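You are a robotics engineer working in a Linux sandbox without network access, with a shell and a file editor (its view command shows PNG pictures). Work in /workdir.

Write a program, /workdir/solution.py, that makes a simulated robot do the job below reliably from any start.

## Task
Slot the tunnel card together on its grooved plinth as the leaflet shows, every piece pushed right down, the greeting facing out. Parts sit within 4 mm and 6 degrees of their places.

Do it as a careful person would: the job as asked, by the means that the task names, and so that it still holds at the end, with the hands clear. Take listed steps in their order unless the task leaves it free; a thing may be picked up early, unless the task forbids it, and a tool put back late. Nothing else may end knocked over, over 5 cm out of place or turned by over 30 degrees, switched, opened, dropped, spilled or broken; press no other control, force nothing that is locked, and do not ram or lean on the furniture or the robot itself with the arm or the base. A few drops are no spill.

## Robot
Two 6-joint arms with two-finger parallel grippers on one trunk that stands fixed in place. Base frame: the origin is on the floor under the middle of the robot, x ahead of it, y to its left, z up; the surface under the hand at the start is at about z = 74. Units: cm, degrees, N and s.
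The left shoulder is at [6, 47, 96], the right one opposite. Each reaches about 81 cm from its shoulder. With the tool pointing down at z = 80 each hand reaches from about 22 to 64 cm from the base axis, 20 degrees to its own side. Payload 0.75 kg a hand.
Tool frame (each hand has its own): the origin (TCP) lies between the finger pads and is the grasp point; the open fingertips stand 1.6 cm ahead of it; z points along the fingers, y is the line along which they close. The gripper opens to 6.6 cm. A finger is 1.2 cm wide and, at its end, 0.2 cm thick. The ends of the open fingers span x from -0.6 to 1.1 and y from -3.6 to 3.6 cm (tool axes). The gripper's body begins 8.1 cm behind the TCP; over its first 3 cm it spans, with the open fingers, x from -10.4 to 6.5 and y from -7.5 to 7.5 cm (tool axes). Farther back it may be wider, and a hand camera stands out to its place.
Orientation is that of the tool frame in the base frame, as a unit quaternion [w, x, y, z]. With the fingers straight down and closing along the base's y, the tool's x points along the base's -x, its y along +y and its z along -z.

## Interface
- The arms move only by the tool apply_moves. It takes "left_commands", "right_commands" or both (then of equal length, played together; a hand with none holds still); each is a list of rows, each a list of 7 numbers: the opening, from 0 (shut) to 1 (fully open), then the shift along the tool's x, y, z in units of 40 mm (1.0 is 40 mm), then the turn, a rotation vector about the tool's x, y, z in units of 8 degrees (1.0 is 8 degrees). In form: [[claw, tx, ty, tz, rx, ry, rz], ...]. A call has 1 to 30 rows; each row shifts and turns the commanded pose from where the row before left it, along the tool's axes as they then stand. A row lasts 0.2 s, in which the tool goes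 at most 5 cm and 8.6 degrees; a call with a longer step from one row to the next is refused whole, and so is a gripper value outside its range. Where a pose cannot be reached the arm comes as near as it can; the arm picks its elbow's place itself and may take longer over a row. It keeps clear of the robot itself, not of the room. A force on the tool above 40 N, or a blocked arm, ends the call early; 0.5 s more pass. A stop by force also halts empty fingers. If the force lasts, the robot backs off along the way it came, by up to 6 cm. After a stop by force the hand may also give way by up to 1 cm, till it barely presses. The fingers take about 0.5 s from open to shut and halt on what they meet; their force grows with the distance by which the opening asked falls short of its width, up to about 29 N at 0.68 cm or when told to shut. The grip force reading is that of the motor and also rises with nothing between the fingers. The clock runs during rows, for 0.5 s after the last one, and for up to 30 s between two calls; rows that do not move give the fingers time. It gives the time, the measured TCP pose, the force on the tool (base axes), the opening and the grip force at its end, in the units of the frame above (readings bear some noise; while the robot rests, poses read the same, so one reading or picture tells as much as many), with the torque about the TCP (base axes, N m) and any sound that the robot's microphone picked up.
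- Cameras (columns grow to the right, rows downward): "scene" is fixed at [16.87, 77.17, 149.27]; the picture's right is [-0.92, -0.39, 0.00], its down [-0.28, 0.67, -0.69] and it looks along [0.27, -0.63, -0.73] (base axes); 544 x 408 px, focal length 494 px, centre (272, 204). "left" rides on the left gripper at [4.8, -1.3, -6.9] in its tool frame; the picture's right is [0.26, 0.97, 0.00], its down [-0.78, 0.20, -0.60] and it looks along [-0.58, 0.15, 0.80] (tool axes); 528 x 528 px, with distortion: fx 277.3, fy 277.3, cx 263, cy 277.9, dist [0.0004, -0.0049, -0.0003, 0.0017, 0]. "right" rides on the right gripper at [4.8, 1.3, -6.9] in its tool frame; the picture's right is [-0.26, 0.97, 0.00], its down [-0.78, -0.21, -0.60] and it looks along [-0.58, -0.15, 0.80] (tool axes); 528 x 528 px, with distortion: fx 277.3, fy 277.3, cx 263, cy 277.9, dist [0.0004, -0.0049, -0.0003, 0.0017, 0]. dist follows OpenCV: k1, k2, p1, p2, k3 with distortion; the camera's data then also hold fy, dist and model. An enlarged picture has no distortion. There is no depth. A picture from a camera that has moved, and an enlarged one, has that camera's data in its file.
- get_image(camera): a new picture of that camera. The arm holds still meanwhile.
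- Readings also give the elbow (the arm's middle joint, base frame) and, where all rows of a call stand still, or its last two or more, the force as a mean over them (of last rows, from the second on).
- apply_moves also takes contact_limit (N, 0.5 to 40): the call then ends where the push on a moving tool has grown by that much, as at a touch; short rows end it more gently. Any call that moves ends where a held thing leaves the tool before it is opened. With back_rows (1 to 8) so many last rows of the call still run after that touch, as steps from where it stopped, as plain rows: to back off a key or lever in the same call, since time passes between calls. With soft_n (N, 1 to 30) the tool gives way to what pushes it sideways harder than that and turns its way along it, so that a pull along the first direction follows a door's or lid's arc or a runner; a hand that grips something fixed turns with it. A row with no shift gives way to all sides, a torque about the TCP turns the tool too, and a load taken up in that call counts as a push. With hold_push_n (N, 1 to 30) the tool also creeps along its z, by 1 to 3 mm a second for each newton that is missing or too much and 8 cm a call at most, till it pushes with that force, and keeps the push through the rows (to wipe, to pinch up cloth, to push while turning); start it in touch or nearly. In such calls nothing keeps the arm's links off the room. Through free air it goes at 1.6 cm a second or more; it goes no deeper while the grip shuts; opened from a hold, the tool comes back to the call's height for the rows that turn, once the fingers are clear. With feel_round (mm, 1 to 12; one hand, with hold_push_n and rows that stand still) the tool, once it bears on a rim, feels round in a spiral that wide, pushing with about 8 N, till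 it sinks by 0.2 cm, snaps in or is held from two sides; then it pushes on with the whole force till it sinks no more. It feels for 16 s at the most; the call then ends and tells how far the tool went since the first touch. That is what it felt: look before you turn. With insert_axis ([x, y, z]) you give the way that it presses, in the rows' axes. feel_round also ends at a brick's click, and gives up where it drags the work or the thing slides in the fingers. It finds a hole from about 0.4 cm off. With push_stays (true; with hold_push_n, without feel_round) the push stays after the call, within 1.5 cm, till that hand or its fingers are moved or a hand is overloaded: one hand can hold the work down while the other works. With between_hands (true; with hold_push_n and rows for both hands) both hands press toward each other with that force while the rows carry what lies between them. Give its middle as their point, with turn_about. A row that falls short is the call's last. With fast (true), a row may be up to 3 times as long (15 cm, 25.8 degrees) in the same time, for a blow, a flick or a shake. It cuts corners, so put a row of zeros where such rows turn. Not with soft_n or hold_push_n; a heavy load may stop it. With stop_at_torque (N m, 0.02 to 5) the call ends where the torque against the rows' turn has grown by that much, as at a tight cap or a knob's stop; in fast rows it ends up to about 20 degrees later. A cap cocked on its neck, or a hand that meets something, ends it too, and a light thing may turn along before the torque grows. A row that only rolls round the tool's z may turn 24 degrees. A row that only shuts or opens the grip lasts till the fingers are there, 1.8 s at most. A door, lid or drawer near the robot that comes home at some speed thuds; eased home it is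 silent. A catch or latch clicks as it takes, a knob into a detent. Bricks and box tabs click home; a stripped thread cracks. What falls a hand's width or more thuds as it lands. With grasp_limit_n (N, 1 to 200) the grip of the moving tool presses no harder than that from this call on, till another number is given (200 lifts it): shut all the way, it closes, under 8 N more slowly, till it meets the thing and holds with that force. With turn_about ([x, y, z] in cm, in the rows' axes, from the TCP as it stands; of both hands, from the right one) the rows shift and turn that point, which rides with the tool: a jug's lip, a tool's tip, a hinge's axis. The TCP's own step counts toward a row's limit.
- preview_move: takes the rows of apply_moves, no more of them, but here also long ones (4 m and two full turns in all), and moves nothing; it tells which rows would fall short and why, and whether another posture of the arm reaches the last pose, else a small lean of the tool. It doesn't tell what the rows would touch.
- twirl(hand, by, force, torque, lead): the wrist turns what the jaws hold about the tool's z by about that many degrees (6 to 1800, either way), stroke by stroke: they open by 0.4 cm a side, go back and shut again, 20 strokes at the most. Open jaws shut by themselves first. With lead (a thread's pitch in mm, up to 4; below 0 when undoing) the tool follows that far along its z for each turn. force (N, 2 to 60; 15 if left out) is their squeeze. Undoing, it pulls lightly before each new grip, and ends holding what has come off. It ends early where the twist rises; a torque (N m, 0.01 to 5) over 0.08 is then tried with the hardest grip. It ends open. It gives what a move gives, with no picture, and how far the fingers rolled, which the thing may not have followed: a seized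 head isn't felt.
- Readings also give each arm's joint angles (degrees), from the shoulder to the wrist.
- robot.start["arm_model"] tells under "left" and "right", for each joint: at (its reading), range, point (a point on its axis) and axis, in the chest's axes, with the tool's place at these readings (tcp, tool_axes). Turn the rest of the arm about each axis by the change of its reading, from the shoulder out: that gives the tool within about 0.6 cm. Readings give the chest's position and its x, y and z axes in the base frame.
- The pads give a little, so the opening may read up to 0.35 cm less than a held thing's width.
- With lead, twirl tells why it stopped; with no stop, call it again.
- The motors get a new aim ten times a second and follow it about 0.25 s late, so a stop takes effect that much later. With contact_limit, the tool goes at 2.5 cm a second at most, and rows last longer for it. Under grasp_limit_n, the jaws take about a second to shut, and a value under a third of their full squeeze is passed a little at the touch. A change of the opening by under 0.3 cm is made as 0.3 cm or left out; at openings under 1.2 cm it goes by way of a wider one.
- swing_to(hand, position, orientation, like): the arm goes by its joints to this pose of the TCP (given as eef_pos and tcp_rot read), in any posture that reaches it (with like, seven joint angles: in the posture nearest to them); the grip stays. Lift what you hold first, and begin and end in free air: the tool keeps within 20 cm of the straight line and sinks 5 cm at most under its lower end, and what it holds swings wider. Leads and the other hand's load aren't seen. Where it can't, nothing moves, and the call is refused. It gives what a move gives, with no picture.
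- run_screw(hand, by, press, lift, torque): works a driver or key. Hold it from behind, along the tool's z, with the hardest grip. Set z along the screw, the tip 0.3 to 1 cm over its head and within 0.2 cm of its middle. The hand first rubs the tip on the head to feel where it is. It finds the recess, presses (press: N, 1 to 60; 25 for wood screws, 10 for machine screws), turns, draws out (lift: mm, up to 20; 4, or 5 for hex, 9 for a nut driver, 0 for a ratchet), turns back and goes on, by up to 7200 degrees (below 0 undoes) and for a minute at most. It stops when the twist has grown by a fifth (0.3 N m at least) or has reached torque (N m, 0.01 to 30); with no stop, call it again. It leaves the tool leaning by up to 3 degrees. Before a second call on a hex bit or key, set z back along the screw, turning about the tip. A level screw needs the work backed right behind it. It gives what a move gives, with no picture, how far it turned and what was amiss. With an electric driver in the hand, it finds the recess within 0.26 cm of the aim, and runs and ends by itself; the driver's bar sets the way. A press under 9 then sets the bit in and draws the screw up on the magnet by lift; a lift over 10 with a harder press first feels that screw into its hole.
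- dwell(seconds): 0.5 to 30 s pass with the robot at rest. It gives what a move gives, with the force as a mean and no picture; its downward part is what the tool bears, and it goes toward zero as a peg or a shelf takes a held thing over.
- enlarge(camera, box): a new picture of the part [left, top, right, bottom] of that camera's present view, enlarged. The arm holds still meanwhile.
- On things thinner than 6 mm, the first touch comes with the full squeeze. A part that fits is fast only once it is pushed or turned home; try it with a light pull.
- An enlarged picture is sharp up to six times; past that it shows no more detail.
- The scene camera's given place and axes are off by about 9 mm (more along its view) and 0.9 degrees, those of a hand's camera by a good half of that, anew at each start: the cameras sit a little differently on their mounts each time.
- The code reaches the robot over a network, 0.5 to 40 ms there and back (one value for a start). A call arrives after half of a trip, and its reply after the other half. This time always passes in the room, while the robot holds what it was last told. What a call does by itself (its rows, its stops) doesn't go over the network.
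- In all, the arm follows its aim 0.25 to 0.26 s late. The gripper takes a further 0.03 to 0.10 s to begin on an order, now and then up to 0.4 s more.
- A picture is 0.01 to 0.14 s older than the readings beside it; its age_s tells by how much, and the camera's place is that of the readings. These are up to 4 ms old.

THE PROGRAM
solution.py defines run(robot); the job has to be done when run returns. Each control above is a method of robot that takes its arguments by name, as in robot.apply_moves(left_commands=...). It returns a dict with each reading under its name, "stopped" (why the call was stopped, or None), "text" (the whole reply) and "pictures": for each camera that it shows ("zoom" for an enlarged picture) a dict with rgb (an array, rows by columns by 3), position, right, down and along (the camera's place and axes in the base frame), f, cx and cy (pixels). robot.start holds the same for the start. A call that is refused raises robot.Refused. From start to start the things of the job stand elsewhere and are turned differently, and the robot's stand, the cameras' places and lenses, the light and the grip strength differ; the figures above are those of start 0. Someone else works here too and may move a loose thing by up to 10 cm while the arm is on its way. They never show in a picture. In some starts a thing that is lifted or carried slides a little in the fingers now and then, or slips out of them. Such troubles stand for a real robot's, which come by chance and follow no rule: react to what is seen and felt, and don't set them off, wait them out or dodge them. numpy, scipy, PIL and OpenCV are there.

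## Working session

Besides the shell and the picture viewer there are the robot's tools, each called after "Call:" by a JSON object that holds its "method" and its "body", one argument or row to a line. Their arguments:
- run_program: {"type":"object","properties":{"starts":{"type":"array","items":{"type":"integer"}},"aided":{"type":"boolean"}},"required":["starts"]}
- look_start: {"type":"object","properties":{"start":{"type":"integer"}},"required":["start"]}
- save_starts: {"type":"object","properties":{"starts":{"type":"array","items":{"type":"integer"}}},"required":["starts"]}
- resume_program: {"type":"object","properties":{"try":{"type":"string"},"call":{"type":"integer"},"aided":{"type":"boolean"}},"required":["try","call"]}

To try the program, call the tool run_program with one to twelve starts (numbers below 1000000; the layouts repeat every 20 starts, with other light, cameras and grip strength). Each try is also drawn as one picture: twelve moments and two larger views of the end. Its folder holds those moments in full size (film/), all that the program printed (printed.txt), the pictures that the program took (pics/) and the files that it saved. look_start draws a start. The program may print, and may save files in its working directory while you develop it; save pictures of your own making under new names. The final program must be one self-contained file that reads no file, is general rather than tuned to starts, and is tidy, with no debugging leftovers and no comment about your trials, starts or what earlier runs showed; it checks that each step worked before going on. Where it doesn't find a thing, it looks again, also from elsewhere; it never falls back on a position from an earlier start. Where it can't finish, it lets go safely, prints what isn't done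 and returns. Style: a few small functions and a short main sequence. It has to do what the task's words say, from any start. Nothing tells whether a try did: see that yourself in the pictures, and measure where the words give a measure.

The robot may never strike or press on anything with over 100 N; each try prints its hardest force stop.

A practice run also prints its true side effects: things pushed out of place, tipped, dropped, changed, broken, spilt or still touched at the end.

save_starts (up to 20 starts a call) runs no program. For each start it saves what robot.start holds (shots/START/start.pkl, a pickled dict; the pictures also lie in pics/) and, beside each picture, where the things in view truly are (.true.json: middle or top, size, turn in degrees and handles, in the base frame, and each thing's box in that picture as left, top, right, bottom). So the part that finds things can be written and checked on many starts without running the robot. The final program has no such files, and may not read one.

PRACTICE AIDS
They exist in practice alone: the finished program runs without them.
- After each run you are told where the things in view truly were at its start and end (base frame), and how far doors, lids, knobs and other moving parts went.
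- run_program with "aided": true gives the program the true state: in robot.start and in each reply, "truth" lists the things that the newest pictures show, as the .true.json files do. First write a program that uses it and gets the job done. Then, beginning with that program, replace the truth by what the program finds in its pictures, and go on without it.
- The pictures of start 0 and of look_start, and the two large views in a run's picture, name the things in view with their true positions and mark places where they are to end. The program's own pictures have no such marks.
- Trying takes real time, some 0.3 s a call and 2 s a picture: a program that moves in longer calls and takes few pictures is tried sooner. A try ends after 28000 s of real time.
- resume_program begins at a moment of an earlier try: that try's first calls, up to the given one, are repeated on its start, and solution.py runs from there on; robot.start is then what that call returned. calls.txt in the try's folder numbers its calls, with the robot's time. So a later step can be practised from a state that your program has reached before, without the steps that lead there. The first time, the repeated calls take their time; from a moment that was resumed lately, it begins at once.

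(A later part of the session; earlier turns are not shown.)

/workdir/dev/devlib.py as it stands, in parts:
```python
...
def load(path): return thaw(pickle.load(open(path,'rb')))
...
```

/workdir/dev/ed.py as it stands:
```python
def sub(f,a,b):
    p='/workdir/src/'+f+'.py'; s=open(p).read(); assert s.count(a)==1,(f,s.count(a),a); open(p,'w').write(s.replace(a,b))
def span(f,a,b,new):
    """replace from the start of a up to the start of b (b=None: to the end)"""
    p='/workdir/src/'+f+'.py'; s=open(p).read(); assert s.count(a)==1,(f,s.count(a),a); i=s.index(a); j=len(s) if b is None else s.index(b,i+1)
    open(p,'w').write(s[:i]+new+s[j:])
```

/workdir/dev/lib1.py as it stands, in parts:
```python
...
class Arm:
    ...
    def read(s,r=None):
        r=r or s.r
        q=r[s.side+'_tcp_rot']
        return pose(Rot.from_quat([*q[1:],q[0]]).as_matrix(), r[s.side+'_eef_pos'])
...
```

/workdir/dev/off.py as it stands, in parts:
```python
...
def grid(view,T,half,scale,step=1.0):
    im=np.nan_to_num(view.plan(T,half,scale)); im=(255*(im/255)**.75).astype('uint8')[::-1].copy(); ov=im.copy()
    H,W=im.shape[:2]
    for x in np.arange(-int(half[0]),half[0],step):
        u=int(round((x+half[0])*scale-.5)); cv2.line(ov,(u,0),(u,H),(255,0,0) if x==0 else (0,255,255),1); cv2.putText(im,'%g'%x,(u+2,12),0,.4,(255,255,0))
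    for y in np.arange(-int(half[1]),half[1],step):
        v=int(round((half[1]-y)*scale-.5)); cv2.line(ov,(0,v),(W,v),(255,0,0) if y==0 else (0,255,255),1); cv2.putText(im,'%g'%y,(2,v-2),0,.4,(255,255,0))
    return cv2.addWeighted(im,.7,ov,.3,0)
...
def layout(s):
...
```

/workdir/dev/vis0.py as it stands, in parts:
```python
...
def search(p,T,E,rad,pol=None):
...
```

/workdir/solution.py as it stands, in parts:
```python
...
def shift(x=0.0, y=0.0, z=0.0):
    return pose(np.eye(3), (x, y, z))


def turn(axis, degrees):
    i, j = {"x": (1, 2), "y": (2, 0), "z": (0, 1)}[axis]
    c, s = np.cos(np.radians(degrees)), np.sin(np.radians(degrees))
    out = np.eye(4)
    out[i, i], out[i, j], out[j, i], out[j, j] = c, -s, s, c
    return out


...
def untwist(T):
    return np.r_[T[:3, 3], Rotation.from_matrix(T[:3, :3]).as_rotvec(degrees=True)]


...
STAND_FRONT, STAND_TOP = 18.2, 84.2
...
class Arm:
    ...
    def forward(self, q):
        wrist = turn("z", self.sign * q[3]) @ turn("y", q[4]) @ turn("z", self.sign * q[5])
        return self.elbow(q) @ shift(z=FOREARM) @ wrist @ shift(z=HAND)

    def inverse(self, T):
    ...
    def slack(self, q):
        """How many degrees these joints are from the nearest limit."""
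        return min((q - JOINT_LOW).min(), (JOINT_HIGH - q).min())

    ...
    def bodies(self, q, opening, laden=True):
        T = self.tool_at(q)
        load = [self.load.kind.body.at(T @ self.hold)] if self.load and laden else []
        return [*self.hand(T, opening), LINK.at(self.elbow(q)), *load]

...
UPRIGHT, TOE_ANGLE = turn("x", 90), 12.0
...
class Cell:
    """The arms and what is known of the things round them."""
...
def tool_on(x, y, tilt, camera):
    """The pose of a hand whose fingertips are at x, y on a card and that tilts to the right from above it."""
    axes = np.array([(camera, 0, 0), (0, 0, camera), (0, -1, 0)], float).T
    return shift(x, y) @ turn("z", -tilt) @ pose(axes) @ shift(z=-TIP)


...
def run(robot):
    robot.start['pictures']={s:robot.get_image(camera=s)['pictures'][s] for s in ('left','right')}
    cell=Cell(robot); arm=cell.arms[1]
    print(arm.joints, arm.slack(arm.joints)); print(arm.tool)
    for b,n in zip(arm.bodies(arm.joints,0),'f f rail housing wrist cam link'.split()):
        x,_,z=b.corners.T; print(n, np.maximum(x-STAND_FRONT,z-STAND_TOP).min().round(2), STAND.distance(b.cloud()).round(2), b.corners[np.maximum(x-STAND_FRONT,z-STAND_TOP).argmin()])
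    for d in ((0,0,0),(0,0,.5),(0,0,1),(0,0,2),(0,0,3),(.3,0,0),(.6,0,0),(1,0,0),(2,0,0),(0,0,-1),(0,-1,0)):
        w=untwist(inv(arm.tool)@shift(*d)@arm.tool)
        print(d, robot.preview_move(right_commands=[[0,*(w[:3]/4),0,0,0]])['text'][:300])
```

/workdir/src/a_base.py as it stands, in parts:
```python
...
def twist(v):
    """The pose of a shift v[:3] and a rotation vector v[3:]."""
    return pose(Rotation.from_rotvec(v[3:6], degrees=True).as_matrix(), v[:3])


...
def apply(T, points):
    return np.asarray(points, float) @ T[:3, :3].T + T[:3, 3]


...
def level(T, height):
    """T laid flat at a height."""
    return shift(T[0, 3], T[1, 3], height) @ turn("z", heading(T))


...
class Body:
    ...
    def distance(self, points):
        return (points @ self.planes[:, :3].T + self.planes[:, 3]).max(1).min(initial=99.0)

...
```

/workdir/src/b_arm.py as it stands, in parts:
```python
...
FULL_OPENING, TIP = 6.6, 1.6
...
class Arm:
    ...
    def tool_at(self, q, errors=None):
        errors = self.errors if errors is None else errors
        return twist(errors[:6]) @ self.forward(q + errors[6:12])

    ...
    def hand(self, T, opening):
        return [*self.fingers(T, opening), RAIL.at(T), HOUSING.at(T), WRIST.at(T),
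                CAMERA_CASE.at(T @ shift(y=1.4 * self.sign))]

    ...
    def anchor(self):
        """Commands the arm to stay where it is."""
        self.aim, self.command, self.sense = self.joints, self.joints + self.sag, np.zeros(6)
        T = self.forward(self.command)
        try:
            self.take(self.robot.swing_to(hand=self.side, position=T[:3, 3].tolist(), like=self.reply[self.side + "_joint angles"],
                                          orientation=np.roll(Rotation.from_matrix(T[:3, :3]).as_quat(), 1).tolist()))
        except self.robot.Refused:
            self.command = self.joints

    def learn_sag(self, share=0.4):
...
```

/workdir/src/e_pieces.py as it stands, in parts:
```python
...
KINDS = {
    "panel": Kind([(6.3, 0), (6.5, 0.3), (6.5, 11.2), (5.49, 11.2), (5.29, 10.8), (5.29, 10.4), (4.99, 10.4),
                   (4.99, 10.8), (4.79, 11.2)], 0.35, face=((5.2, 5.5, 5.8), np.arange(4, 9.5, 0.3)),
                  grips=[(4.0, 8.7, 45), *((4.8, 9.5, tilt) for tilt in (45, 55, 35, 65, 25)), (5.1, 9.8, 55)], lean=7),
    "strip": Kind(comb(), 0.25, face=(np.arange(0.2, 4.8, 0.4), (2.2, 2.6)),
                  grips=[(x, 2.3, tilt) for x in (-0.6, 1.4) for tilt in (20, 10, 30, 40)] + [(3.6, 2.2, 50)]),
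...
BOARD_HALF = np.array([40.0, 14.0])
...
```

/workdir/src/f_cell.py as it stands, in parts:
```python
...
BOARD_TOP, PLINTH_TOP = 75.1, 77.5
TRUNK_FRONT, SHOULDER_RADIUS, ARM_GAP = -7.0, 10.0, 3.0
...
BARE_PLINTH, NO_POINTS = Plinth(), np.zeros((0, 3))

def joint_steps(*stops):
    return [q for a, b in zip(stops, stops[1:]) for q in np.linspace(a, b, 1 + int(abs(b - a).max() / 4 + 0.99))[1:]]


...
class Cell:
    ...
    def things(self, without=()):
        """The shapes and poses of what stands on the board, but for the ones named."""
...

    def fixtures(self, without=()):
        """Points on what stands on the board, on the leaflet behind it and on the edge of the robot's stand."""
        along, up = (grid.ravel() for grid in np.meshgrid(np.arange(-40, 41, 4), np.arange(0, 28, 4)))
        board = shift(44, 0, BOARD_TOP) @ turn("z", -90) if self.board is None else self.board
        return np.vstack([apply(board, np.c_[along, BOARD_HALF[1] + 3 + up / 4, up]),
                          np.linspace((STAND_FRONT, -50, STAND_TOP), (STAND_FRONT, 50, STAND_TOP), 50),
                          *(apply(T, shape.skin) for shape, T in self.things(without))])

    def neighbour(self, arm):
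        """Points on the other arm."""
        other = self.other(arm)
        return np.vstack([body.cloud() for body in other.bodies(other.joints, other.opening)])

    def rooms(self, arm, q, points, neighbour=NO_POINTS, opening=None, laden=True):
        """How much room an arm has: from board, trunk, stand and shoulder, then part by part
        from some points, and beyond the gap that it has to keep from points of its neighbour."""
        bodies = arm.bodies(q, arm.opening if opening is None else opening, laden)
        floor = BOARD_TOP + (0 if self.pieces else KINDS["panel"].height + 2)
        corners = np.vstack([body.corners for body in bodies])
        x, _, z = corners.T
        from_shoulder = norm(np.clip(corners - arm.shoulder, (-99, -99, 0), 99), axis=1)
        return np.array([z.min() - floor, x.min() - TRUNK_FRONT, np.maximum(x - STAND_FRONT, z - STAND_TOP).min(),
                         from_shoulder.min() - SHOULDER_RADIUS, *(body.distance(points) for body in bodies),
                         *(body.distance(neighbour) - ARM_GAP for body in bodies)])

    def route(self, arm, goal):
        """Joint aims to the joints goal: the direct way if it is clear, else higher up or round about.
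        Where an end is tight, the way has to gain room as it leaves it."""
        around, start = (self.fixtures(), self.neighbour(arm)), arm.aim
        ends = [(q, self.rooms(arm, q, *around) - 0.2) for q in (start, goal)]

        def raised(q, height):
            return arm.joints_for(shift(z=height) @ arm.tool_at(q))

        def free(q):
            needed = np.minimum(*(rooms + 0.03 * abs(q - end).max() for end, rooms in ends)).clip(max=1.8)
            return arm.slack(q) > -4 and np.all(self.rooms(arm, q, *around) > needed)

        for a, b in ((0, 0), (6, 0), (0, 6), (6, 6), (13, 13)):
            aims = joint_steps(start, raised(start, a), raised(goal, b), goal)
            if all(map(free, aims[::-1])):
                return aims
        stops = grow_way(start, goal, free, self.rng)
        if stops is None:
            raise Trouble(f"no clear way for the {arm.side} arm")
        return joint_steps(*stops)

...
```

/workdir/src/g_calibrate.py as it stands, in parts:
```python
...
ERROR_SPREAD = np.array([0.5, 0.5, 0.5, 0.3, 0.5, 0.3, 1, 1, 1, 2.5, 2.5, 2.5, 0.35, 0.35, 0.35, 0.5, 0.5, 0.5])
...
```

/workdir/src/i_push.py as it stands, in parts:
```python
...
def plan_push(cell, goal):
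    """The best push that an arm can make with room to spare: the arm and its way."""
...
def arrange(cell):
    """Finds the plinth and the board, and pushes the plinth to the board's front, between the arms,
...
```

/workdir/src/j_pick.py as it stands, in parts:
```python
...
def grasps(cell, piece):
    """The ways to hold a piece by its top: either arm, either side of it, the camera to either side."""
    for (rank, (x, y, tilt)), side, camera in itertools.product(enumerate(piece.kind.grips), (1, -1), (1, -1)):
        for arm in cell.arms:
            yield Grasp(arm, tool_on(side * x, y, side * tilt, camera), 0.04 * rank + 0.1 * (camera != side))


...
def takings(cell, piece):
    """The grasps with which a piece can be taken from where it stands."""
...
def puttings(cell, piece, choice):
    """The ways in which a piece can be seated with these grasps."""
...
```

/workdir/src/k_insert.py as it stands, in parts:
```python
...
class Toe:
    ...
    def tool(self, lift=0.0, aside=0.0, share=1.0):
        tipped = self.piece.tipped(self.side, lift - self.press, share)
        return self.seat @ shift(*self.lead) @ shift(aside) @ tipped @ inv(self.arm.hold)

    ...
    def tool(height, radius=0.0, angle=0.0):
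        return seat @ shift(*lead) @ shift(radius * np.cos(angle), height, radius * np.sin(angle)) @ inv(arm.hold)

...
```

Call:
{"method": "resume_program", "body": {
  "try": "077_start108",
  "call": 512
}}

```text
start 108: the program ran to its end; ended at 1059 s after 13 calls; force stops 0; side effects: fly blue is still touched; picture: runs/079_start108/film.png
truly, at the start (base frame, cm): grooved plinth middle [40.8, 12.0, 76.3], turned -173.0 degrees; yellow back panel middle [46.8, 45.0, 80.7], turned -90.0 degrees; purple frame middle [36.9, -18.5, 80.7], turned -90.0 degrees; green frame middle [27.5, 45.1, 80.7], turned -90.0 degrees; pink frame middle [46.4, -18.6, 80.7], turned -90.0 degrees; white frame middle [37.0, 45.1, 80.7], turned -90.0 degrees; slotted strip middle [41.8, 30.0, 76.8], turned -90.0 degrees; slotted strip middle [32.3, 30.1, 76.8], turned -90.0 degrees; orange card butterfly middle [27.7, -15.7, 78.1], turned -90.0 degrees; blue card butterfly middle [27.7, -3.7, 78.1], turned -90.0 degrees; greeting plaque middle [39.7, -3.6, 76.9], turned -90.0 degrees; grey project board middle [36.8, 13.3, 75.1], turned -90.0 degrees; tunnel card leaflet middle [64.4, 13.5, 87.3], turned -85.0 degrees
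truly, at the end (base frame, cm): grooved plinth middle [30.5, 11.0, 76.3], turned -91.0 degrees; yellow back panel middle [36.3, 11.0, 81.9], turned -91.0 degrees; purple frame middle [34.3, 11.0, 81.9], turned -91.0 degrees; green frame middle [32.3, 11.1, 81.9], turned -91.0 degrees; pink frame middle [30.3, 11.1, 81.9], turned -91.0 degrees; white frame middle [28.3, 11.1, 81.9], turned -91.0 degrees; slotted strip middle [32.4, 16.2, 87.3], turned -1.0 degrees; slotted strip middle [32.2, 5.9, 87.3], turned -1.0 degrees; orange card butterfly middle [26.4, 16.4, 79.3], turned -91.0 degrees; blue card butterfly middle [26.4, 5.1, 80.6], turned -90.0 degrees; greeting plaque middle [39.4, -3.5, 76.9], turned -90.0 degrees; grey project board middle [36.5, 13.3, 75.1], turned -90.0 degrees; tunnel card leaflet middle [64.4, 13.5, 87.3], turned -85.0 degrees
[ 58.82  36.44 116.03 136.76  44.23  16.11] 13.23778141591717
[[-0.07  1.   -0.   24.8 ]
 [ 0.4   0.03  0.92  2.51]
 [ 0.91  0.07 -0.4  81.99]
 [ 0.    0.    0.    1.  ]]
f 6.55 6.55 [24.75  4.24 81.94]
f 3.62 3.62 [21.82 -1.37 86.62]
rail -0.72 -0.72 [17.48 -5.15 82.78]
housing 4.52 4.52 [22.72 -6.44 83.  ]
wrist 3.42 3.18 [21.62 -8.15 82.35]
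cam 6.46 6.46 [24.56 -1.34 90.66]
link 4.18 4.18 [ 20.28 -16.64  88.38]
(0, 0, 0) every row is in reach
(0, 0, 0.5) every row is in reach
(0, 0, 1) every row is in reach
(0, 0, 2) every row is in reach
(0, 0, 3) every row is in reach
(0.3, 0, 0) every row is in reach
(0.6, 0, 0) every row is in reach
(1, 0, 0) every row is in reach
(2, 0, 0) every row is in reach
(0, 0, -1) right hand would fall short: row 1 (row 1: the arm would meet the robot's body; short by 1.0 cm and 0.0 degrees; no clear posture reaches the last pose from here; it does with the tool turned by [-1.0, 6.0, 14.0] degrees about the base axes)
(0, -1, 0) every row is in reach
```

```bash
cd /workdir && cat > dev/y2.py <<'E'
np.set_printoptions(precision=2, suppress=True, linewidth=170)
import re
def run(robot):
    cell=Cell(robot); rng=np.random.default_rng(0); out=[]
    for k in range(400):
        arm=cell.arms[k%2]
        tilt=rng.uniform(0,70); cam=rng.choice([1,-1]); yaw=rng.choice([0,0,rng.uniform(-90,90)])
        z=rng.uniform(76.5,84); y=rng.uniform(-12,12)-arm.sign*4
        T0=shift(36,y,z)@turn('z',-90+yaw)@UPRIGHT@tool_on(0,0,arm.sign*tilt,cam)
        def room(T):
            q=arm.inverse(T); r=[]
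            for b in arm.bodies(q,0):
                x,_,z=b.corners.T; r.append(np.maximum(x-STAND_FRONT,z-STAND_TOP).min())
            return np.array(r),arm.slack(q)
        xs=[d for d in np.arange(0,20,.25) if room(shift(-d)@T0)[0].min()<2.5]
        if not xs or min(room(shift(-d)@T0)[1] for d in (0,xs[0],xs[0]+6))<3: continue
        q=arm.inverse(T0); poses=[arm.forward(arm.joints+(q-arm.joints)*s) for s in np.linspace(0,1,6)[1:]]+[shift(-xs[0]-d)@T0 for d in np.arange(0,6.2,.25)]
        rows=[]; last=arm.forward(arm.joints)
        for T in poses:
            w=untwist(inv(last)@T); last=T; rows.append([0,*(w[:3]/4).tolist(),*(w[3:]/8).tolist()])
        t=robot.preview_move(**{arm.side+'_commands':rows})['text']
        m=re.search(r'\(row (\d+): ([^;]*);',t)
        if m and int(m[1])>6:
            r,_=room(poses[int(m[1])-1]); T=poses[int(m[1])-1]; b=arm.bodies(arm.inverse(T),0)[r.argmin()]; x,_,z=b.corners.T
            out.append((r.argmin(),r.min(),arm.side[0],round(tilt),cam,round(yaw),b.corners[np.maximum(x-STAND_FRONT,z-STAND_TOP).argmin()],m[2][-12:]))
        elif not m: out.append((9,min(room(T)[0].min() for T in poses[5:]),room(poses[-1])[0].argmin(),round(tilt),cam,round(yaw),'free',''))
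    with open('out.txt','w') as f:
        for o in sorted(out,key=lambda o:o[:2]): print(o[0],round(o[1],2),*o[2:],file=f)
E
cat src/*.py dev/y2.py > solution.py
```

```text
(no output)
```

Call:
{"method": "run_program", "body": {
  "starts": [0]
}}

```text
start 0: the program ran to its end; ended at 30 s after 309 calls; force stops 0; side effects: none; picture: runs/080_start0/film.png
truly, at the start (base frame, cm): grooved plinth middle [43.7, 11.2, 76.3], turned 87.0 degrees; yellow back panel middle [50.7, 45.0, 80.7], turned -90.0 degrees; purple frame middle [41.3, -18.6, 80.7], turned -90.0 degrees; green frame middle [31.4, 44.9, 80.7], turned -90.0 degrees; pink frame middle [50.8, -18.6, 80.7], turned -90.0 degrees; white frame middle [40.9, 45.0, 80.7], turned -90.0 degrees; slotted strip middle [45.8, 30.0, 76.8], turned -90.0 degrees; slotted strip middle [36.3, 30.0, 76.8], turned -90.0 degrees; orange card butterfly middle [32.0, -15.9, 78.1], turned -90.0 degrees; blue card butterfly middle [32.0, -3.9, 78.1], turned -90.0 degrees; greeting plaque middle [44.0, -3.6, 76.9], turned -90.0 degrees; grey project board middle [40.9, 13.2, 75.1], turned -90.0 degrees
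truly, at the end (base frame, cm): grooved plinth middle [43.7, 11.2, 76.3], turned 87.0 degrees; yellow back panel middle [50.7, 45.0, 80.7], turned -90.0 degrees; purple frame middle [41.3, -18.6, 80.7], turned -90.0 degrees; green frame middle [31.4, 44.9, 80.7], turned -90.0 degrees; pink frame middle [50.8, -18.6, 80.7], turned -90.0 degrees; white frame middle [40.9, 45.0, 80.7], turned -90.0 degrees; slotted strip middle [45.8, 30.0, 76.8], turned -90.0 degrees; slotted strip middle [36.3, 30.0, 76.8], turned -90.0 degrees; orange card butterfly middle [32.0, -15.9, 78.1], turned -90.0 degrees; blue card butterfly middle [32.0, -3.9, 78.1], turned -90.0 degrees; greeting plaque middle [44.0, -3.6, 76.9], turned -90.0 degrees; grey project board middle [40.9, 13.2, 75.1], turned -90.0 degrees
```

```bash
cd /workdir && cut -d' ' -f1 runs/080_start0/out.txt | uniq -c; awk 'NR%5==1' runs/080_start0/out.txt
```

```text
     74 0
     48 1
    122 2
     12 3
      8 5
      1 6
     37 9
0 -1.33 r 22 -1 0 [15.75 -4.35 82.87] robot's body
0 -0.17 l 14 1 -73 [17.88  2.1  84.03] robot's body
0 0.18 l 51 1 0 [18.25  7.59 84.38] robot's body
0 0.57 l 13 1 54 [17.52 11.5  84.77] robot's body
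0 0.8 r 20 1 -15 [18.98 -5.53 85.  ] robot's body
0 1.05 r 27 1 0 [19.25  0.45 84.75] robot's body
0 1.25 r 47 1 0 [19.45 -0.36 83.82] robot's body
0 1.26 r 27 1 0 [ 18.75 -15.72  85.46] robot's body
0 1.31 r 32 1 0 [18.5   2.32 85.51] robot's body
0 1.5 l 6 1 0 [19.7  12.58 85.17] robot's body
0 1.5 r 23 1 0 [ 19.7  -15.08  84.9 ] robot's body
0 1.55 l 1 1 0 [19.75 16.81 84.37] robot's body
0 1.75 l 26 1 0 [19.95  3.04 84.17] robot's body
0 1.81 l 16 1 0 [18.5  -3.94 86.01] robot's body
0 2.1 r 34 1 0 [20.3   7.6  83.59] robot's body
1 0.02 l 44 -1 -11 [18.22  3.58 84.11] robot's body
1 0.75 r 41 -1 0 [ 18.95 -11.69  84.8 ] robot's body
1 1.0 r 44 -1 0 [ 19.2  -15.34  84.53] robot's body
1 1.23 r 12 -1 0 [19.   -5.45 85.43] robot's body
1 1.25 r 40 -1 0 [ 19.45 -22.02  84.53] robot's body
1 1.47 l 16 -1 0 [19.    9.4  85.67] robot's body
1 1.5 l 27 -1 0 [19.7   7.97 84.59] robot's body
1 1.75 l 27 -1 0 [19.95 12.29 84.21] robot's body
1 1.75 l 8 -1 0 [19.95  5.4  85.69] robot's body
1 2.13 r 1 -1 0 [ 18.75 -16.43  86.33] robot's body
2 -1.2 r 41 1 0 [ 17.   -18.81  82.08] robot's body
2 -1.2 r 41 -1 0 [ 17.   -16.12  82.82] robot's body
2 -1.2 r 56 -1 0 [ 17.   -14.12  82.7 ] robot's body
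2 -0.95 r 56 -1 0 [ 17.25 -16.61  80.66] robot's body
2 -0.95 r 39 -1 0 [ 17.25 -15.59  82.33] robot's body
2 -0.95 l 58 1 0 [17.25  2.22 81.68] robot's body
2 -0.95 l 56 -1 0 [17.25  9.08 81.68] robot's body
2 -0.95 r 58 -1 0 [ 17.25 -19.9   82.42] robot's body
2 -0.95 l 63 1 0 [17.25 19.27 82.02] robot's body
2 -0.89 l 60 1 0 [15.5  23.56 83.31] robot's body
2 -0.68 r 49 -1 0 [15.5  -4.13 83.52] robot's body
2 -0.43 l 46 -1 0 [15.5   5.61 83.77] robot's body
2 -0.3 l 65 1 0 [15.5   4.09 83.9 ] robot's body
2 -0.1 l 35 -1 0 [15.5  18.97 84.1 ] robot's body
2 0.36 l 36 1 0 [15.5  20.43 84.56] robot's body
2 0.6 l 52 1 0 [15.5   3.06 84.8 ] robot's body
2 0.71 l 13 1 0 [15.5   4.62 84.91] robot's body
2 0.99 r 6 -1 0 [15.5  -1.16 85.19] robot's body
2 1.06 l 24 -1 -33 [18.35 21.64 85.26] robot's body
2 1.22 l 35 -1 -43 [19.42 25.15 83.84] robot's body
2 1.31 l 22 -1 0 [15.5  10.92 85.51] robot's body
2 1.47 r 27 -1 0 [15.5   2.28 85.67] robot's body
2 1.56 l 15 -1 0 [15.5   4.21 85.76] robot's body
2 1.75 r 26 1 0 [ 15.5  -11.39  85.95] robot's body
3 -1.31 r 26 -1 -48 [16.56 -5.76 82.89] robot's body
3 -1.01 r 49 -1 -67 [ 16.7  -19.25  83.19] robot's body
3 0.25 l 40 1 0 [18.45 22.57 84.42] robot's body
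5 -1.02 r 40 1 -77 [16.76 -9.33 83.18] robot's body
9 -1.13 0 34 1 0 free 
9 -0.97 0 11 1 -26 free 
9 -0.82 0 29 1 23 free 
9 -0.54 0 19 1 -12 free 
9 0.71 4 67 1 0 free 
9 1.0 1 51 -1 0 free 
9 1.0 0 63 1 0 free 
9 1.43 0 30 1 -74 free 
```

```bash
cd /workdir && python3 - <<'E'
s=open('dev/y2.py').read()
a=s.index("        if m and int(m[1])>6:"); 
s=s[:a]+"""        if m and int(m[1])>6: out.append((arm.side,tilt,cam,yaw,poses[int(m[1])-1],m[2]))
    import pickle; pickle.dump(out,open('out.pkl','wb'))
"""
s=s.replace("    cell=Cell(robot)","    robot.start['pictures']={s:robot.get_image(camera=s)['pictures'][s] for s in ('left','right')}\n    cell=Cell(robot)").replace("min()<2.5","min()<3.5")
open('dev/y2.py','w').write(s)
E
cat src/*.py dev/y2.py > solution.py
```

```text
(no output)
```

Call:
{"method": "resume_program", "body": {
  "try": "080_start0",
  "call": 1
}}

```text
start 0: the program ran to its end; ended at 31 s after 332 calls; force stops 0; side effects: none; picture: runs/081_start0/film.png
truly, at the start (base frame, cm): grooved plinth middle [43.7, 11.2, 76.3], turned 87.0 degrees; yellow back panel middle [50.7, 45.0, 80.7], turned -90.0 degrees; purple frame middle [41.3, -18.6, 80.7], turned -90.0 degrees; green frame middle [31.4, 44.9, 80.7], turned -90.0 degrees; pink frame middle [50.8, -18.6, 80.7], turned -90.0 degrees; white frame middle [40.9, 45.0, 80.7], turned -90.0 degrees; slotted strip middle [45.8, 30.0, 76.8], turned -90.0 degrees; slotted strip middle [36.3, 30.0, 76.8], turned -90.0 degrees; orange card butterfly middle [32.0, -15.9, 78.1], turned -90.0 degrees; blue card butterfly middle [32.0, -3.9, 78.1], turned -90.0 degrees; greeting plaque middle [44.0, -3.6, 76.9], turned -90.0 degrees; grey project board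 middle [40.9, 13.2, 75.1], turned -90.0 degrees
truly, at the end (base frame, cm): grooved plinth middle [43.7, 11.2, 76.3], turned 87.0 degrees; yellow back panel middle [50.7, 45.0, 80.7], turned -90.0 degrees; purple frame middle [41.3, -18.6, 80.7], turned -90.0 degrees; green frame middle [31.4, 44.9, 80.7], turned -90.0 degrees; pink frame middle [50.8, -18.6, 80.7], turned -90.0 degrees; white frame middle [40.9, 45.0, 80.7], turned -90.0 degrees; slotted strip middle [45.8, 30.0, 76.8], turned -90.0 degrees; slotted strip middle [36.3, 30.0, 76.8], turned -90.0 degrees; orange card butterfly middle [32.0, -15.9, 78.1], turned -90.0 degrees; blue card butterfly middle [32.0, -3.9, 78.1], turned -90.0 degrees; greeting plaque middle [44.0, -3.6, 76.9], turned -90.0 degrees; grey project board middle [40.9, 13.2, 75.1], turned -90.0 degrees
```

```bash
cd /workdir && cat > dev/t24.py <<'E'
exec(open('/workdir/dev/off.py').read())
cell=layout(0); out=pickle.load(open('runs/081_start0/out.pkl','rb')); rows=[]
for side,tilt,cam,yaw,T,why in out:
    arm=cell.arms[side=='right']; bs=arm.bodies(arm.inverse(T),0)
    E=np.linspace((STAND_FRONT,-50,STAND_TOP),(STAND_FRONT,50,STAND_TOP),1000); E2=np.linspace((STAND_FRONT,-50,STAND_TOP),(STAND_FRONT,50,STAND_TOP),50)
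    r=np.array([min(b.distance(E),np.maximum(b.corners[:,0]-STAND_FRONT,b.corners[:,2]-STAND_TOP).min()) for b in bs])
    r2=min(min(b.distance(E2),np.maximum(b.corners[:,0]-STAND_FRONT,b.corners[:,2]-STAND_TOP).min()) for b in bs)
    rows.append((r.min(),r2,r.argmin(),side[0],round(tilt),cam,round(yaw),apply(T,(0,0,TIP)),why[-10:]))
rows.sort(key=lambda r:-r[0])
print(np.percentile([r[0] for r in rows],(0,10,50,75,90,95,99,100)))
for r in rows[:25]: print('%.2f %.2f'%r[:2],*r[2:])
E
python3 dev/t24.py
```

```text
[-2.45 -1.2   0.08  1.04  1.35  1.45  1.57  1.77]
1.77 1.79 2 l 7 -1 0 [23.   11.22 77.56] bot's body
1.74 1.76 2 r 1 -1 0 [23.   2.8 77.1] bot's body
1.57 1.63 1 r 2 -1 11 [23.25 -8.28 77.11] bot's body
1.55 1.57 1 l 2 -1 0 [21.25 15.56 81.65] bot's body
1.55 1.55 0 l 1 1 0 [22.25 14.38 79.13] bot's body
1.53 1.53 1 l 0 -1 0 [22.25 12.56 78.95] bot's body
1.52 1.70 2 r 21 -1 0 [ 23.   -13.89  78.28] bot's body
1.51 1.52 0 l 3 1 0 [22.25  8.43 79.  ] bot's body
1.50 1.53 0 r 6 1 0 [22.25  3.97 79.18] bot's body
1.50 1.55 1 l 9 -1 0 [22.25 -3.83 79.39] bot's body
1.46 1.47 0 r 2 1 0 [21.5   3.09 80.82] bot's body
1.45 1.46 0 r 8 1 0 [20.75 -4.72 82.77] bot's body
1.44 1.45 0 l 2 1 0 [21.25  6.77 81.35] bot's body
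1.44 1.53 1 l 11 -1 0 [20.75  7.6  82.89] bot's body
1.43 1.63 2 l 19 1 0 [23.   -7.17 78.  ] bot's body
1.43 1.43 0 r 0 1 0 [21.25 -9.97 81.21] bot's body
1.41 1.52 2 r 11 -1 0 [23.   -6.95 77.39] bot's body
1.41 1.43 1 r 5 -1 0 [ 20.75 -15.46  82.55] bot's body
1.38 1.65 2 r 26 1 0 [23.   -5.92 78.71] bot's body
1.38 1.38 1 r 1 -1 0 [21.   -2.19 81.69] bot's body
1.37 1.39 1 r 5 -1 0 [21.5  -0.33 80.78] bot's body
1.35 1.36 1 r 1 -1 0 [ 21.25 -14.03  81.07] bot's body
1.33 1.37 1 l 4 -1 0 [21.   11.63 81.77] bot's body
1.32 1.40 2 l 15 -1 0 [23.    0.16 77.64] bot's body
1.30 1.30 1 r 9 -1 0 [22.   -3.21 79.76] bot's body
```

```bash
cd /workdir && sed -i 's/arm.inverse(T),0)/arm.inverse(T),6.6)/' dev/t24.py && python3 dev/t24.py | head -12; grep -n "STAND" src/*.py | cut -c1-170
```

```text
[-2.45 -1.3  -1.2  -0.95 -0.45 -0.2  -0.14 -0.14]
-0.14 -0.14 1 l 17 -1 0 [21.75  1.33 80.64] bot's body
-0.14 -0.13 0 l 24 1 0 [21.75 -1.79 80.72] bot's body
-0.14 -0.12 1 l 28 -1 0 [21.75 -0.83 80.85] bot's body
-0.15 -0.13 0 r 27 1 0 [21.75  4.88 81.04] bot's body
-0.20 -0.20 1 r 12 -1 0 [21.5  -2.12 80.71] bot's body
-0.20 -0.20 0 l 24 1 0 [21.5  -5.77 81.06] bot's body
-0.20 -0.20 0 r 10 1 0 [21.5   5.6  80.76] bot's body
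-0.20 -0.20 0 r 2 1 0 [21.5   3.09 80.82] bot's body
-0.20 -0.20 1 l 24 -1 0 [21.5   6.66 81.09] bot's body
-0.20 -0.20 1 r 5 -1 0 [21.5  -0.33 80.78] bot's body
-0.20 -0.20 1 r 25 -1 0 [ 21.5  -14.15  81.2 ] bot's body
src/b_arm.py:22:STAND_FRONT, STAND_TOP = 18.2, 84.2
src/b_arm.py:23:STAND = block((-20, -50, 60), (STAND_FRONT, 50, STAND_TOP))
src/b_arm.py:188:        return View(picture, self.camera_at(self.joints), self.joints, [STAND, *self.fingers(self.tool, self.width)])
src/f_cell.py:82:                          np.linspace((STAND_FRONT, -50, STAND_TOP), (STAND_FRONT, 50, STAND_TOP), 50),
src/f_cell.py:98:        return np.array([z.min() - floor, x.min() - TRUNK_FRONT, np.maximum(x - STAND_FRONT, z - STAND_TOP).min(),
src/f_cell.py:157:            view = View(arm.lens, arm.camera_at(q), q, [STAND, *arm.fingers(arm.tool_at(q), OPEN)])
src/k_insert.py:6:STAND_SPREADS = [(0.1, 0.3, 0.05, 1.5, 0.3, 1.5), (0.3, 0.8, 0.15, 3, 1, 4)]
src/k_insert.py:186:    found = nearest_fit([view], piece.kind, cell.plinth @ piece.seat, STAND_SPREADS)
```

```bash
cd /workdir && cp -r src src_bak_1500 && cat > dev/t25.py <<'E'
exec(open('/workdir/dev/off.py').read())
def desc(g):
    t=apply(g.tool,(0,0,TIP)); return f"{g.arm.side[0]}{t[0]:+.1f}/{np.degrees(np.arctan2(-g.tool[0,2],-g.tool[1,2])):+.0f}{'c' if g.tool[0,0]>0 else 'h'}:{g.cost:.1f}"
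rng=np.random.default_rng(0)
for s,y in ((12,6.1),(8,11),(9,0.2),(3,16.4)):
  for x in (27,29,31,33):
    cell=layout(s); cell.plinth=shift(x,y,77.5)@turn('z',-90)
    for p in cell.pieces[:7]: p.state='seated'
    for p in cell.pieces[7:]:
        print(s,x,p.name[:4],'T',len(list(takings(cell,p))),'P',*sorted(map(desc,puttings(cell,p,grasps(cell,p))),key=lambda d:d[-3:])[:7]); p.state='seated'
E
python3 dev/t25.py
```

```text
12 27 oran T 11 P l-0.9/-45c:0.4
12 27 blue T 8 P r+0.9/+45h:0.5 r+0.9/+45c:0.6
12 27 gree T 29 P
12 29 oran T 11 P l-0.9/-45c:0.4
12 29 blue T 8 P r+0.9/+45c:0.4 r+0.9/+45h:0.5
12 29 gree T 29 P l+1.0/-5h:0.6 l+1.0/-0h:0.7 l+1.0/-0c:0.7 l-1.0/+5c:0.7 r-1.0/+5c:0.7 r+1.0/-5c:0.7 l+1.0/-5h:0.7
12 31 oran T 11 P l-0.9/-55c:0.2 l-0.9/-45c:0.3 l-0.9/-45h:0.6
12 31 blue T 8 P r+0.9/+45c:0.3 r+0.9/+45h:0.4 r+0.9/+55h:0.6
12 31 gree T 19 P l+1.0/-5h:0.6 l+1.0/-0h:0.7 l+1.0/-0c:0.7 l-1.0/+5c:0.7 r-1.0/+5c:0.7 r+1.0/-5c:0.7 l+1.0/-5h:0.7
12 33 oran T 15 P l-0.9/-45c:0.3 l-0.9/-45h:0.4 l-0.9/-55c:0.5
12 33 blue T 8 P r+0.9/+45c:0.3 r+0.9/+45h:0.4 r+0.9/+55c:0.4 r+0.9/+55h:0.7
12 33 gree T 16 P l+1.0/-5h:0.6 l+1.0/-0h:0.7 l+1.0/-0c:0.7 l-1.0/+5c:0.7 r-1.0/+5c:0.7 l+1.0/-5h:0.7 r+1.0/-5h:0.7
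8 27 oran T 14 P l-0.9/-45c:0.4
8 27 blue T 8 P r+0.9/+45c:0.6 r+0.9/+45h:0.7
8 27 gree T 31 P
8 29 oran T 14 P l-0.9/-45c:0.4
8 29 blue T 8 P r+0.9/+45c:0.5 r+0.9/+45h:0.6
8 29 gree T 31 P l+1.0/-5h:0.6 l+1.0/-0h:0.7 l+1.0/-0c:0.7 l-1.0/+5c:0.7 l+1.0/-5h:0.7 l+1.0/-0c:0.8 l+1.0/-0h:0.8
8 31 oran T 14 P l-0.9/-55c:0.2 l-0.9/-45c:0.3
8 31 blue T 8 P r+0.9/+55h:0.2 r+0.9/+55c:0.3 r+0.9/+45c:0.4 r+0.9/+45h:0.5
8 31 gree T 20 P l+1.0/-5h:0.6 l+1.0/-0h:0.7 l+1.0/-0c:0.7 l-1.0/+5c:0.7 l+1.0/-5h:0.7 l+1.0/-0c:0.8 l+1.0/-0h:0.8
8 33 oran T 16 P l-0.9/-45c:0.3 l-0.9/-55c:0.5 l-0.9/-45h:0.6
8 33 blue T 8 P r+0.9/+55c:0.2 r+0.9/+55h:0.2 r+0.9/+45c:0.3 r+0.9/+45h:0.4 r+0.9/+62c:0.5
8 33 gree T 18 P l+1.0/-5h:0.6 l+1.0/-0h:0.7 l+1.0/-0c:0.7 l-1.0/+5c:0.7 l+1.0/-5c:0.7 l+1.0/-5h:0.7 l+1.0/-0c:0.8
9 27 oran T 10 P l-0.9/-45c:0.4
9 27 blue T 7 P r+0.9/+45h:0.4
9 27 gree T 27 P
9 29 oran T 10 P l-0.9/-45c:0.4 l-0.9/-45h:0.6
9 29 blue T 7 P r+0.9/+45h:0.4 r+0.9/+45c:0.7
9 29 gree T 27 P l+1.0/-5h:0.6 l+1.0/-0h:0.7 r+1.0/-0c:0.7 r-1.0/+5c:0.7 r-1.0/+5c:0.7 r+1.0/-5c:0.7 l+1.0/-5h:0.7
9 31 oran T 10 P l-0.9/-55c:0.2 l-0.9/-45c:0.3 l-0.9/-45h:0.4
9 31 blue T 7 P r+0.9/+55h:0.2 r+0.9/+45c:0.4 r+0.9/+45h:0.4
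9 31 gree T 19 P l+1.0/-5h:0.6 l+1.0/-0h:0.7 l+1.0/-0c:0.7 r+1.0/-0c:0.7 l-1.0/+5c:0.7 r-1.0/+5c:0.7 r-1.0/+5c:0.7
9 33 oran T 11 P l-0.9/-45h:0.2 l-0.9/-45c:0.3 l-0.9/-55c:0.4
9 33 blue T 7 P r+0.9/+55h:0.2 r+0.9/+45c:0.3 r+0.9/+45h:0.4
9 33 gree T 19 P l+1.0/-5h:0.6 r+1.0/-5h:0.6 l+1.0/-0h:0.7 l+1.0/-0c:0.7 r+1.0/-0c:0.7 l-1.0/+5c:0.7 r-1.0/+5c:0.7
3 27 oran T 13 P l-0.9/-45c:0.4
3 27 blue T 8 P r+0.9/+45c:0.6 r+0.9/+45h:0.7
3 27 gree T 33 P
3 29 oran T 13 P l-0.9/-45c:0.4
3 29 blue T 8 P r+0.9/+45c:0.5 r+0.9/+45h:0.6
3 29 gree T 33 P l+1.0/-5h:0.6 l+1.0/-0h:0.7 l+1.0/-0c:0.7 l-1.0/+5c:0.7 l+1.0/-5h:0.7 l+1.0/-0c:0.8 l+1.0/-0h:0.8
3 31 oran T 13 P l-0.9/-55c:0.2 l-0.9/-45c:0.3
3 31 blue T 8 P r+0.9/+55c:0.1 r+0.9/+55h:0.2 r+0.9/+45c:0.4 r+0.9/+62c:0.4 r+0.9/+45h:0.5
3 31 gree T 33 P l+1.0/-5h:0.6 l+1.0/-0h:0.7 l+1.0/-0c:0.7 l-1.0/+5c:0.7 l+1.0/-5h:0.7 l+1.0/-0c:0.8 l+1.0/-0h:0.8
3 33 oran T 13 P l-0.9/-55c:0.2 l-0.9/-45c:0.3
3 33 blue T 8 P r+0.9/+55c:0.1 r+0.9/+55h:0.2 r+0.9/+45c:0.3 r+0.9/+62c:0.3 r+0.9/+45h:0.4
3 33 gree T 20 P l+1.0/-5h:0.6 l+1.0/-0h:0.7 l+1.0/-0c:0.7 l-1.0/+5c:0.7 l+1.0/-5c:0.7 l+1.0/-5h:0.7 l+1.0/-0c:0.8
```

```bash
cd /workdir && grep -l "plan_push" dev/*.py; cat $(grep -l "plan_push" dev/t*.py | tail -1); nproc; ls src
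```

```text
dev/final_1300.py
dev/t8.py
exec(open('/workdir/dev/off.py').read())
rng=np.random.default_rng(0)
for s in range(20):
    cell=layout(s); goal = complex(np.clip(cell.board[1, 3], -2, 3.5), -5.5); t=time.time(); log=[]
    for k in range(40):
        B=inv(cell.board)@cell.plinth
        if abs(heading(B)) < 4 and abs(complex(*B[:2, 3]) - goal) < 1.5: break
        arm,poses,E=plan_push(cell,goal); cell.plinth=E@shift(*rng.normal(0,.3,2))@turn('z',rng.normal(0,1.5)); log.append(arm.side[0]+'%d'%heading(inv(cell.board)@cell.plinth))
    print(s,k,round(time.time()-t),' '.join(log))
2
a_base.py
b_arm.py
c_vision.py
d_plinth.py
e_pieces.py
f_cell.py
g_calibrate.py
h_survey.py
i_push.py
j_pick.py
k_insert.py
z_main.py
```

```bash
cd /workdir && python3 - <<'E'
exec(open('/workdir/dev/ed.py').read())
sub('f_cell.py','''        corners = np.vstack([body.corners for body in bodies])
        x, _, z = corners.T
        from_shoulder = norm(np.clip(corners - arm.shoulder, (-99, -99, 0), 99), axis=1)
        return np.array([z.min() - floor, x.min() - TRUNK_FRONT, np.maximum(x - STAND_FRONT, z - STAND_TOP).min(),
''','''        corners = np.vstack([body.corners for body in bodies])
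        as_read = apply(arm.forward(q) @ inv(arm.tool_at(q)), np.vstack([body.corners for body in bodies[:6]]))
        x, _, z = np.vstack([corners, as_read]).T
        from_shoulder = norm(np.clip(corners - arm.shoulder, (-99, -99, 0), 99), axis=1)
        return np.array([corners[:, 2].min() - floor, x.min() - TRUNK_FRONT, np.maximum(x - STAND_FRONT, z - STAND_TOP).min(),
''')
sub('f_cell.py','''from some points, and beyond the gap that it has to keep from points of its neighbour."""''','''from some points, and beyond the gap that it has to keep from points of its neighbour.
        The robot guards its own body by its readings, so there the hand counts as it is read, too."""''')
sub('b_arm.py','''        except self.robot.Refused:
            self.command = self.joints
''','''        except self.robot.Refused:
            self.aim, self.command = self.joints - self.sag, self.joints
''')
E
cat src/i_push.py | head -60; cat dev/ed.py
```

```text
# ---------------------------------------------------------------- pushing the plinth round to face the robot

GYRATION, PUSH_HEIGHT = 10.6, PLINTH_TOP - 1.0


def list_pushes():
    """Pushes with a fingertip, as complex numbers in the plinth's frame: place, normal, force and length."""
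    return np.array([(1j ** quarter * complex(across * Plinth.half[quarter % 2], -Plinth.half[1 - quarter % 2]),
                      1j ** (quarter + 1), 1j ** (quarter + 1) * np.exp(1j * slant), length)
                     for quarter, across, slant, length in itertools.product(
                         range(4), (-0.8, -0.4, 0, 0.4, 0.8), (-0.3, 0, 0.3), (0.8, 1.7, 3.2, 5.5))]).T


def pushed(place, facing, pushes, share=1.0):
    """Where a share of each push takes a plinth that slides on its corners."""
    point, _, force, length = pushes
    angle = (point.conj() * force).imag / GYRATION ** 2 * length.real * share
    return place + facing * force * length * share * np.exp(0.5j * angle), facing * np.exp(1j * angle)


def astray(place, goal):
    """How far a place on the board is from the goal; nearer to the robot counts for less."""
    off = place - goal
    return np.hypot(off.real, np.maximum(off.imag, -0.5 * off.imag))


def rank_pushes(cell, goal):
    """The pushes that bring the plinth toward the goal, best first.
    Each is judged with the best one after it, of those that have not been turned down."""
    on_board, pushes = inv(cell.board) @ cell.plinth, list_pushes()
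    posts = np.array([complex(x + k * KINDS[cut].foot, y) for cut, x, y in HOLDERS for k in (-1, -0.5, 0, 0.5, 1)])
    posts = posts[abs(posts.real) < 20]

    def cost(place, facing):
        finger = place + facing * (pushes[0] - pushes[1])
        total = 9 * np.clip(2.3 - abs(finger[..., None] - posts).min(-1), 0, None)
        for share in (0.5, 1.0):
            there, turned = pushed(place, facing, pushes, share)
            seen = (posts - there[..., None]) / turned[..., None]
            gap = np.maximum(abs(seen.real) - Plinth.half[0], abs(seen.imag) - Plinth.half[1]).min(-1)
            total = total + 3 * np.clip(1.5 - gap, 0, None) + 3 * np.clip(abs(there.imag + 1) - 6.5, 0, None)
        return total, abs(np.angle(turned, deg=True)) / 4 + 0.7 * astray(there, goal), there, turned

    start = np.array(complex(*on_board[:2, 3])), np.exp(1j * np.radians(heading(on_board)))
    risk, rest, places, facings = cost(*start)
    later = np.add(*cost(places[:, None], facings[:, None])[:2])
    for _ in pushes.T:
        best = np.argmin(risk + 0.25 * rest + np.minimum(later.min(1) + 0.5, rest))
        yield pushes[:, best]
        risk[best] = later[:, best] = np.inf


def push_poses(cell, push, tilt, bearing):
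    """The tool's way for a push, with the hand leaning by tilt toward bearing; and the plinth's poses."""
    tool = turn("z", bearing + 180) @ turn("y", -tilt) @ DOWN @ shift(z=-TIP)
    tips = np.vstack([np.linspace(f.corners[:4], f.corners[4:8], 12).reshape(-1, 3) for f in Arm.fingers(tool, 0)])
    tips = tips[tips[:, 2] < PLINTH_TOP - PUSH_HEIGHT]
    way, plinths = [], []
def sub(f,a,b):
    p='/workdir/src/'+f+'.py'; s=open(p).read(); assert s.count(a)==1,(f,s.count(a),a); open(p,'w').write(s.replace(a,b))
def span(f,a,b,new):
    """replace from the start of a up to the start of b (b=None: to the end)"""
    p='/workdir/src/'+f+'.py'; s=open(p).read(); assert s.count(a)==1,(f,s.count(a),a); i=s.index(a); j=len(s) if b is None else s.index(b,i+1)
    open(p,'w').write(s[:i]+new+s[j:])Traceback (most recent call last):
  File "<stdin>", line 2, in <module>
  File "<string>", line 2, in sub
FileNotFoundError: [Errno 2] No such file or directory: '/workdir/src/f_cell.py.py'
```

```bash
cd /workdir && python3 - <<'E'
exec(open('/workdir/dev/ed.py').read())
span('f_cell','    def fixtures(','    def neighbour(','''    def fixtures(self, without=()):
        """Points on what stands on the board and on the leaflet behind it."""
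        along, up = (grid.ravel() for grid in np.meshgrid(np.arange(-40, 41, 4), np.arange(0, 28, 4)))
        board = shift(44, 0, BOARD_TOP) @ turn("z", -90) if self.board is None else self.board
        return np.vstack([apply(board, np.c_[along, BOARD_HALF[1] + 3 + up / 4, up]),
                          *(apply(T, shape.skin) for shape, T in self.things(without))])

''')
span('f_cell','    def rooms(','    def route(','''    def rooms(self, arm, q, points, neighbour=NO_POINTS, opening=None, laden=True):
        """How much room an arm has: from board, trunk, shoulder and stand, then part by part
        from some points, and beyond the gap that it has to keep from points of its neighbour.
        The robot guards its stand by its readings, so there the hand also counts as it is read."""
        opening = arm.opening if opening is None else opening
        bodies = arm.bodies(q, opening, laden)
        floor = BOARD_TOP + (0 if self.pieces else KINDS["panel"].height + 2)
        corners = np.vstack([body.corners for body in bodies])
        from_shoulder = norm(np.clip(corners - arm.shoulder, (-99, -99, 0), 99), axis=1)
        return np.array([corners[:, 2].min() - floor, corners[:, 0].min() - TRUNK_FRONT,
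                         from_shoulder.min() - SHOULDER_RADIUS, from_stand(bodies + arm.hand(arm.forward(q), opening)),
                         *(body.distance(points) for body in bodies),
                         *(body.distance(neighbour) - ARM_GAP for body in bodies)])

''')
sub('f_cell','def joint_steps(','''def from_stand(bodies):
    x, _, z = np.vstack([body.corners for body in bodies]).T
    return min(np.maximum(x - STAND_FRONT, z - STAND_TOP).min(), *(body.distance(STAND_EDGE) for body in bodies))


def joint_steps(''')
sub('b_arm','''LINK = ''','''STAND_EDGE = np.linspace((STAND_FRONT, -50, STAND_TOP), (STAND_FRONT, 50, STAND_TOP), 80)
LINK = ''')
sub('b_arm','''        except self.robot.Refused:
            self.command = self.joints
''','''        except self.robot.Refused:
            self.aim, self.command = self.joints - self.sag, self.joints
''')
E
cat > dev/t26.py <<'E'
exec(open('/workdir/dev/off.py').read())
seed=int(sys.argv[1]); rng=np.random.default_rng(seed)
survey=lambda cell:None; locate_plinth=lambda cell,arm:None
def push_plinth(cell,goal):
    arm,poses,E=plan_push(cell,goal); w=untwist(inv(cell.plinth)@E)*rng.normal(1,.15)
    cell.plinth=level(cell.plinth@twist(w)@shift(*rng.normal(0,.25,2))@turn('z',rng.normal(0,1.5)),77.5); LOG.append(cell.plinth[0,3])
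res=[]
for s in range(20):
    cell=layout(s); LOG=[]; t=time.time()
    for a in cell.arms: a.errors=rng.normal(size=18)*ERROR_SPREAD
    if seed>=100: cell.plinth=cell.board@shift(rng.uniform(-5,5),rng.uniform(-7,4),2.4)@turn('z',rng.uniform(-180,180))
    x0=cell.plinth[0,3]
    try: arrange(cell); ok=''
    except Trouble as e: ok=str(e)
    B=inv(cell.board)@cell.plinth
    print(s,f'board {cell.board[0,3]:.0f} x0 {x0:.1f} n {len(LOG)} minx {min(LOG+[x0]):.1f} end {cell.plinth[0,3]:.1f}',untwist(B)[[0,1,5]],ok,round(time.time()-t),flush=True)
E
(python3 dev/t26.py 0 > /tmp/a0.txt &  python3 dev/t26.py 100 > /tmp/a1.txt; wait); paste /tmp/a0.txt /tmp/a1.txt
```

```text
0 board 41 x0 43.7 n 8 minx 34.3 end 34.3 [ 4.33 -6.57  1.41]  1	0 board 41 x0 39.7 n 2 minx 32.8 end 32.8 [ 3.16 -8.07 -2.58]  0
1 board 40 x0 37.3 n 10 minx 32.0 end 33.7 [ 2.2  -6.32  2.91]  2	1 board 40 x0 35.1 n 2 minx 33.4 end 33.4 [ 4.64 -6.67 -3.18]  0
2 board 37 x0 41.8 n 3 minx 32.8 end 32.8 [ 3.43 -4.06 -0.41]  1	2 board 37 x0 32.5 n 12 minx 29.0 end 30.3 [ 3.16 -6.53  1.39]  12
3 board 38 x0 33.7 n 8 minx 28.5 end 32.7 [ 3.05 -5.34  3.09]  12	3 board 38 x0 39.7 n 8 minx 30.6 end 31.5 [ 4.13 -6.46  0.65]  5
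4 board 46 x0 46.8 n 3 minx 40.2 end 40.2 [ 3.1  -5.55  2.19]  1	4 board 46 x0 39.0 n 5 minx 37.8 end 39.0 [ 3.26 -6.76 -2.13]  1
5 board 42 x0 36.1 n 9 minx 33.8 end 34.6 [ 3.49 -7.1   2.43]  2	5 board 42 x0 41.2 n 1 minx 36.3 end 36.3 [ 3.79 -5.4   1.8 ]  0
6 board 37 x0 38.4 n 2 minx 33.7 end 33.7 [ 3.41 -3.72 -0.74]  0	6 board 37 x0 32.9 n 1 minx 32.9 end 33.7 [ 2.14 -3.68 -0.9 ]  0
7 board 41 x0 40.5 n 5 minx 33.7 end 33.7 [ 4.4  -7.33 -4.13]  1	7 board 41 x0 42.6 n 3 minx 34.7 end 34.7 [ 4.17 -6.34 -1.6 ]  0
8 board 37 x0 40.8 n 4 minx 33.1 end 33.4 [ 3.03 -3.36  2.64]  1	8 board 37 x0 39.6 n 9 minx 30.0 end 30.0 [ 3.29 -6.79  3.15]  3
9 board 37 x0 38.0 n 1 minx 32.1 end 32.1 [ 1.88 -4.87  2.65]  0	9 board 37 x0 37.2 n 9 minx 29.1 end 33.5 [ 3.08 -3.54  4.85]  16
10 board 41 x0 45.2 n 5 minx 35.9 end 35.9 [ 3.02 -4.71  0.14]  1	10 board 41 x0 36.4 n 4 minx 33.4 end 33.5 [ 2.61 -7.17  2.2 ]  2
11 board 47 x0 44.9 n 6 minx 40.3 end 41.5 [ 3.7  -5.79  1.13]  1	11 board 47 x0 40.6 n 7 minx 39.1 end 42.1 [ 3.27 -5.21 -0.17]  1
12 board 36 x0 39.9 n 8 minx 29.0 end 30.2 [ 2.68 -6.22  2.91]  4	12 board 36 x0 35.7 n 4 minx 29.8 end 30.9 [ 2.98 -5.53  2.35]  2
13 board 48 x0 45.7 n 7 minx 41.4 end 43.1 [ 3.54 -4.93  0.7 ]  2	13 board 48 x0 46.6 n 4 minx 39.8 end 42.3 [ 3.32 -5.69 -0.05]  0
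14 board 37 x0 38.0 n 1 minx 32.9 end 32.9 [ 0.01 -4.12  2.62]  0	14 board 37 x0 34.2 n 7 minx 29.9 end 31.6 [-1.5  -5.35 -1.59]  2
15 board 43 x0 38.4 n 6 minx 35.8 end 35.8 [ 3.83 -7.23 -0.34]  1	15 board 43 x0 45.1 n 5 minx 36.1 end 36.8 [ 3.68 -6.16 -1.27]  1
16 board 43 x0 41.1 n 1 minx 38.3 end 38.3 [-1.24 -4.71  1.85]  0	16 board 43 x0 42.9 n 2 minx 36.9 end 37.7 [-1.18 -5.34  1.46]  0
17 board 41 x0 43.9 n 8 minx 34.0 end 35.5 [ 4.26 -5.61  1.68]  1	17 board 41 x0 38.3 n 9 minx 32.7 end 36.3 [ 2.75 -4.9   0.06]  2
18 board 46 x0 40.7 n 8 minx 39.7 end 42.1 [ 4.01 -4.11  3.72]  2	18 board 46 x0 45.9 n 6 minx 39.4 end 40.4 [ 3.48 -5.74 -1.99]  1
19 board 42 x0 38.7 n 7 minx 34.2 end 37.2 [ 2.42 -4.66 -0.6 ]  1	19 board 42 x0 40.8 n 7 minx 35.7 end 37.3 [ 2.57 -4.57  0.19]  1
```

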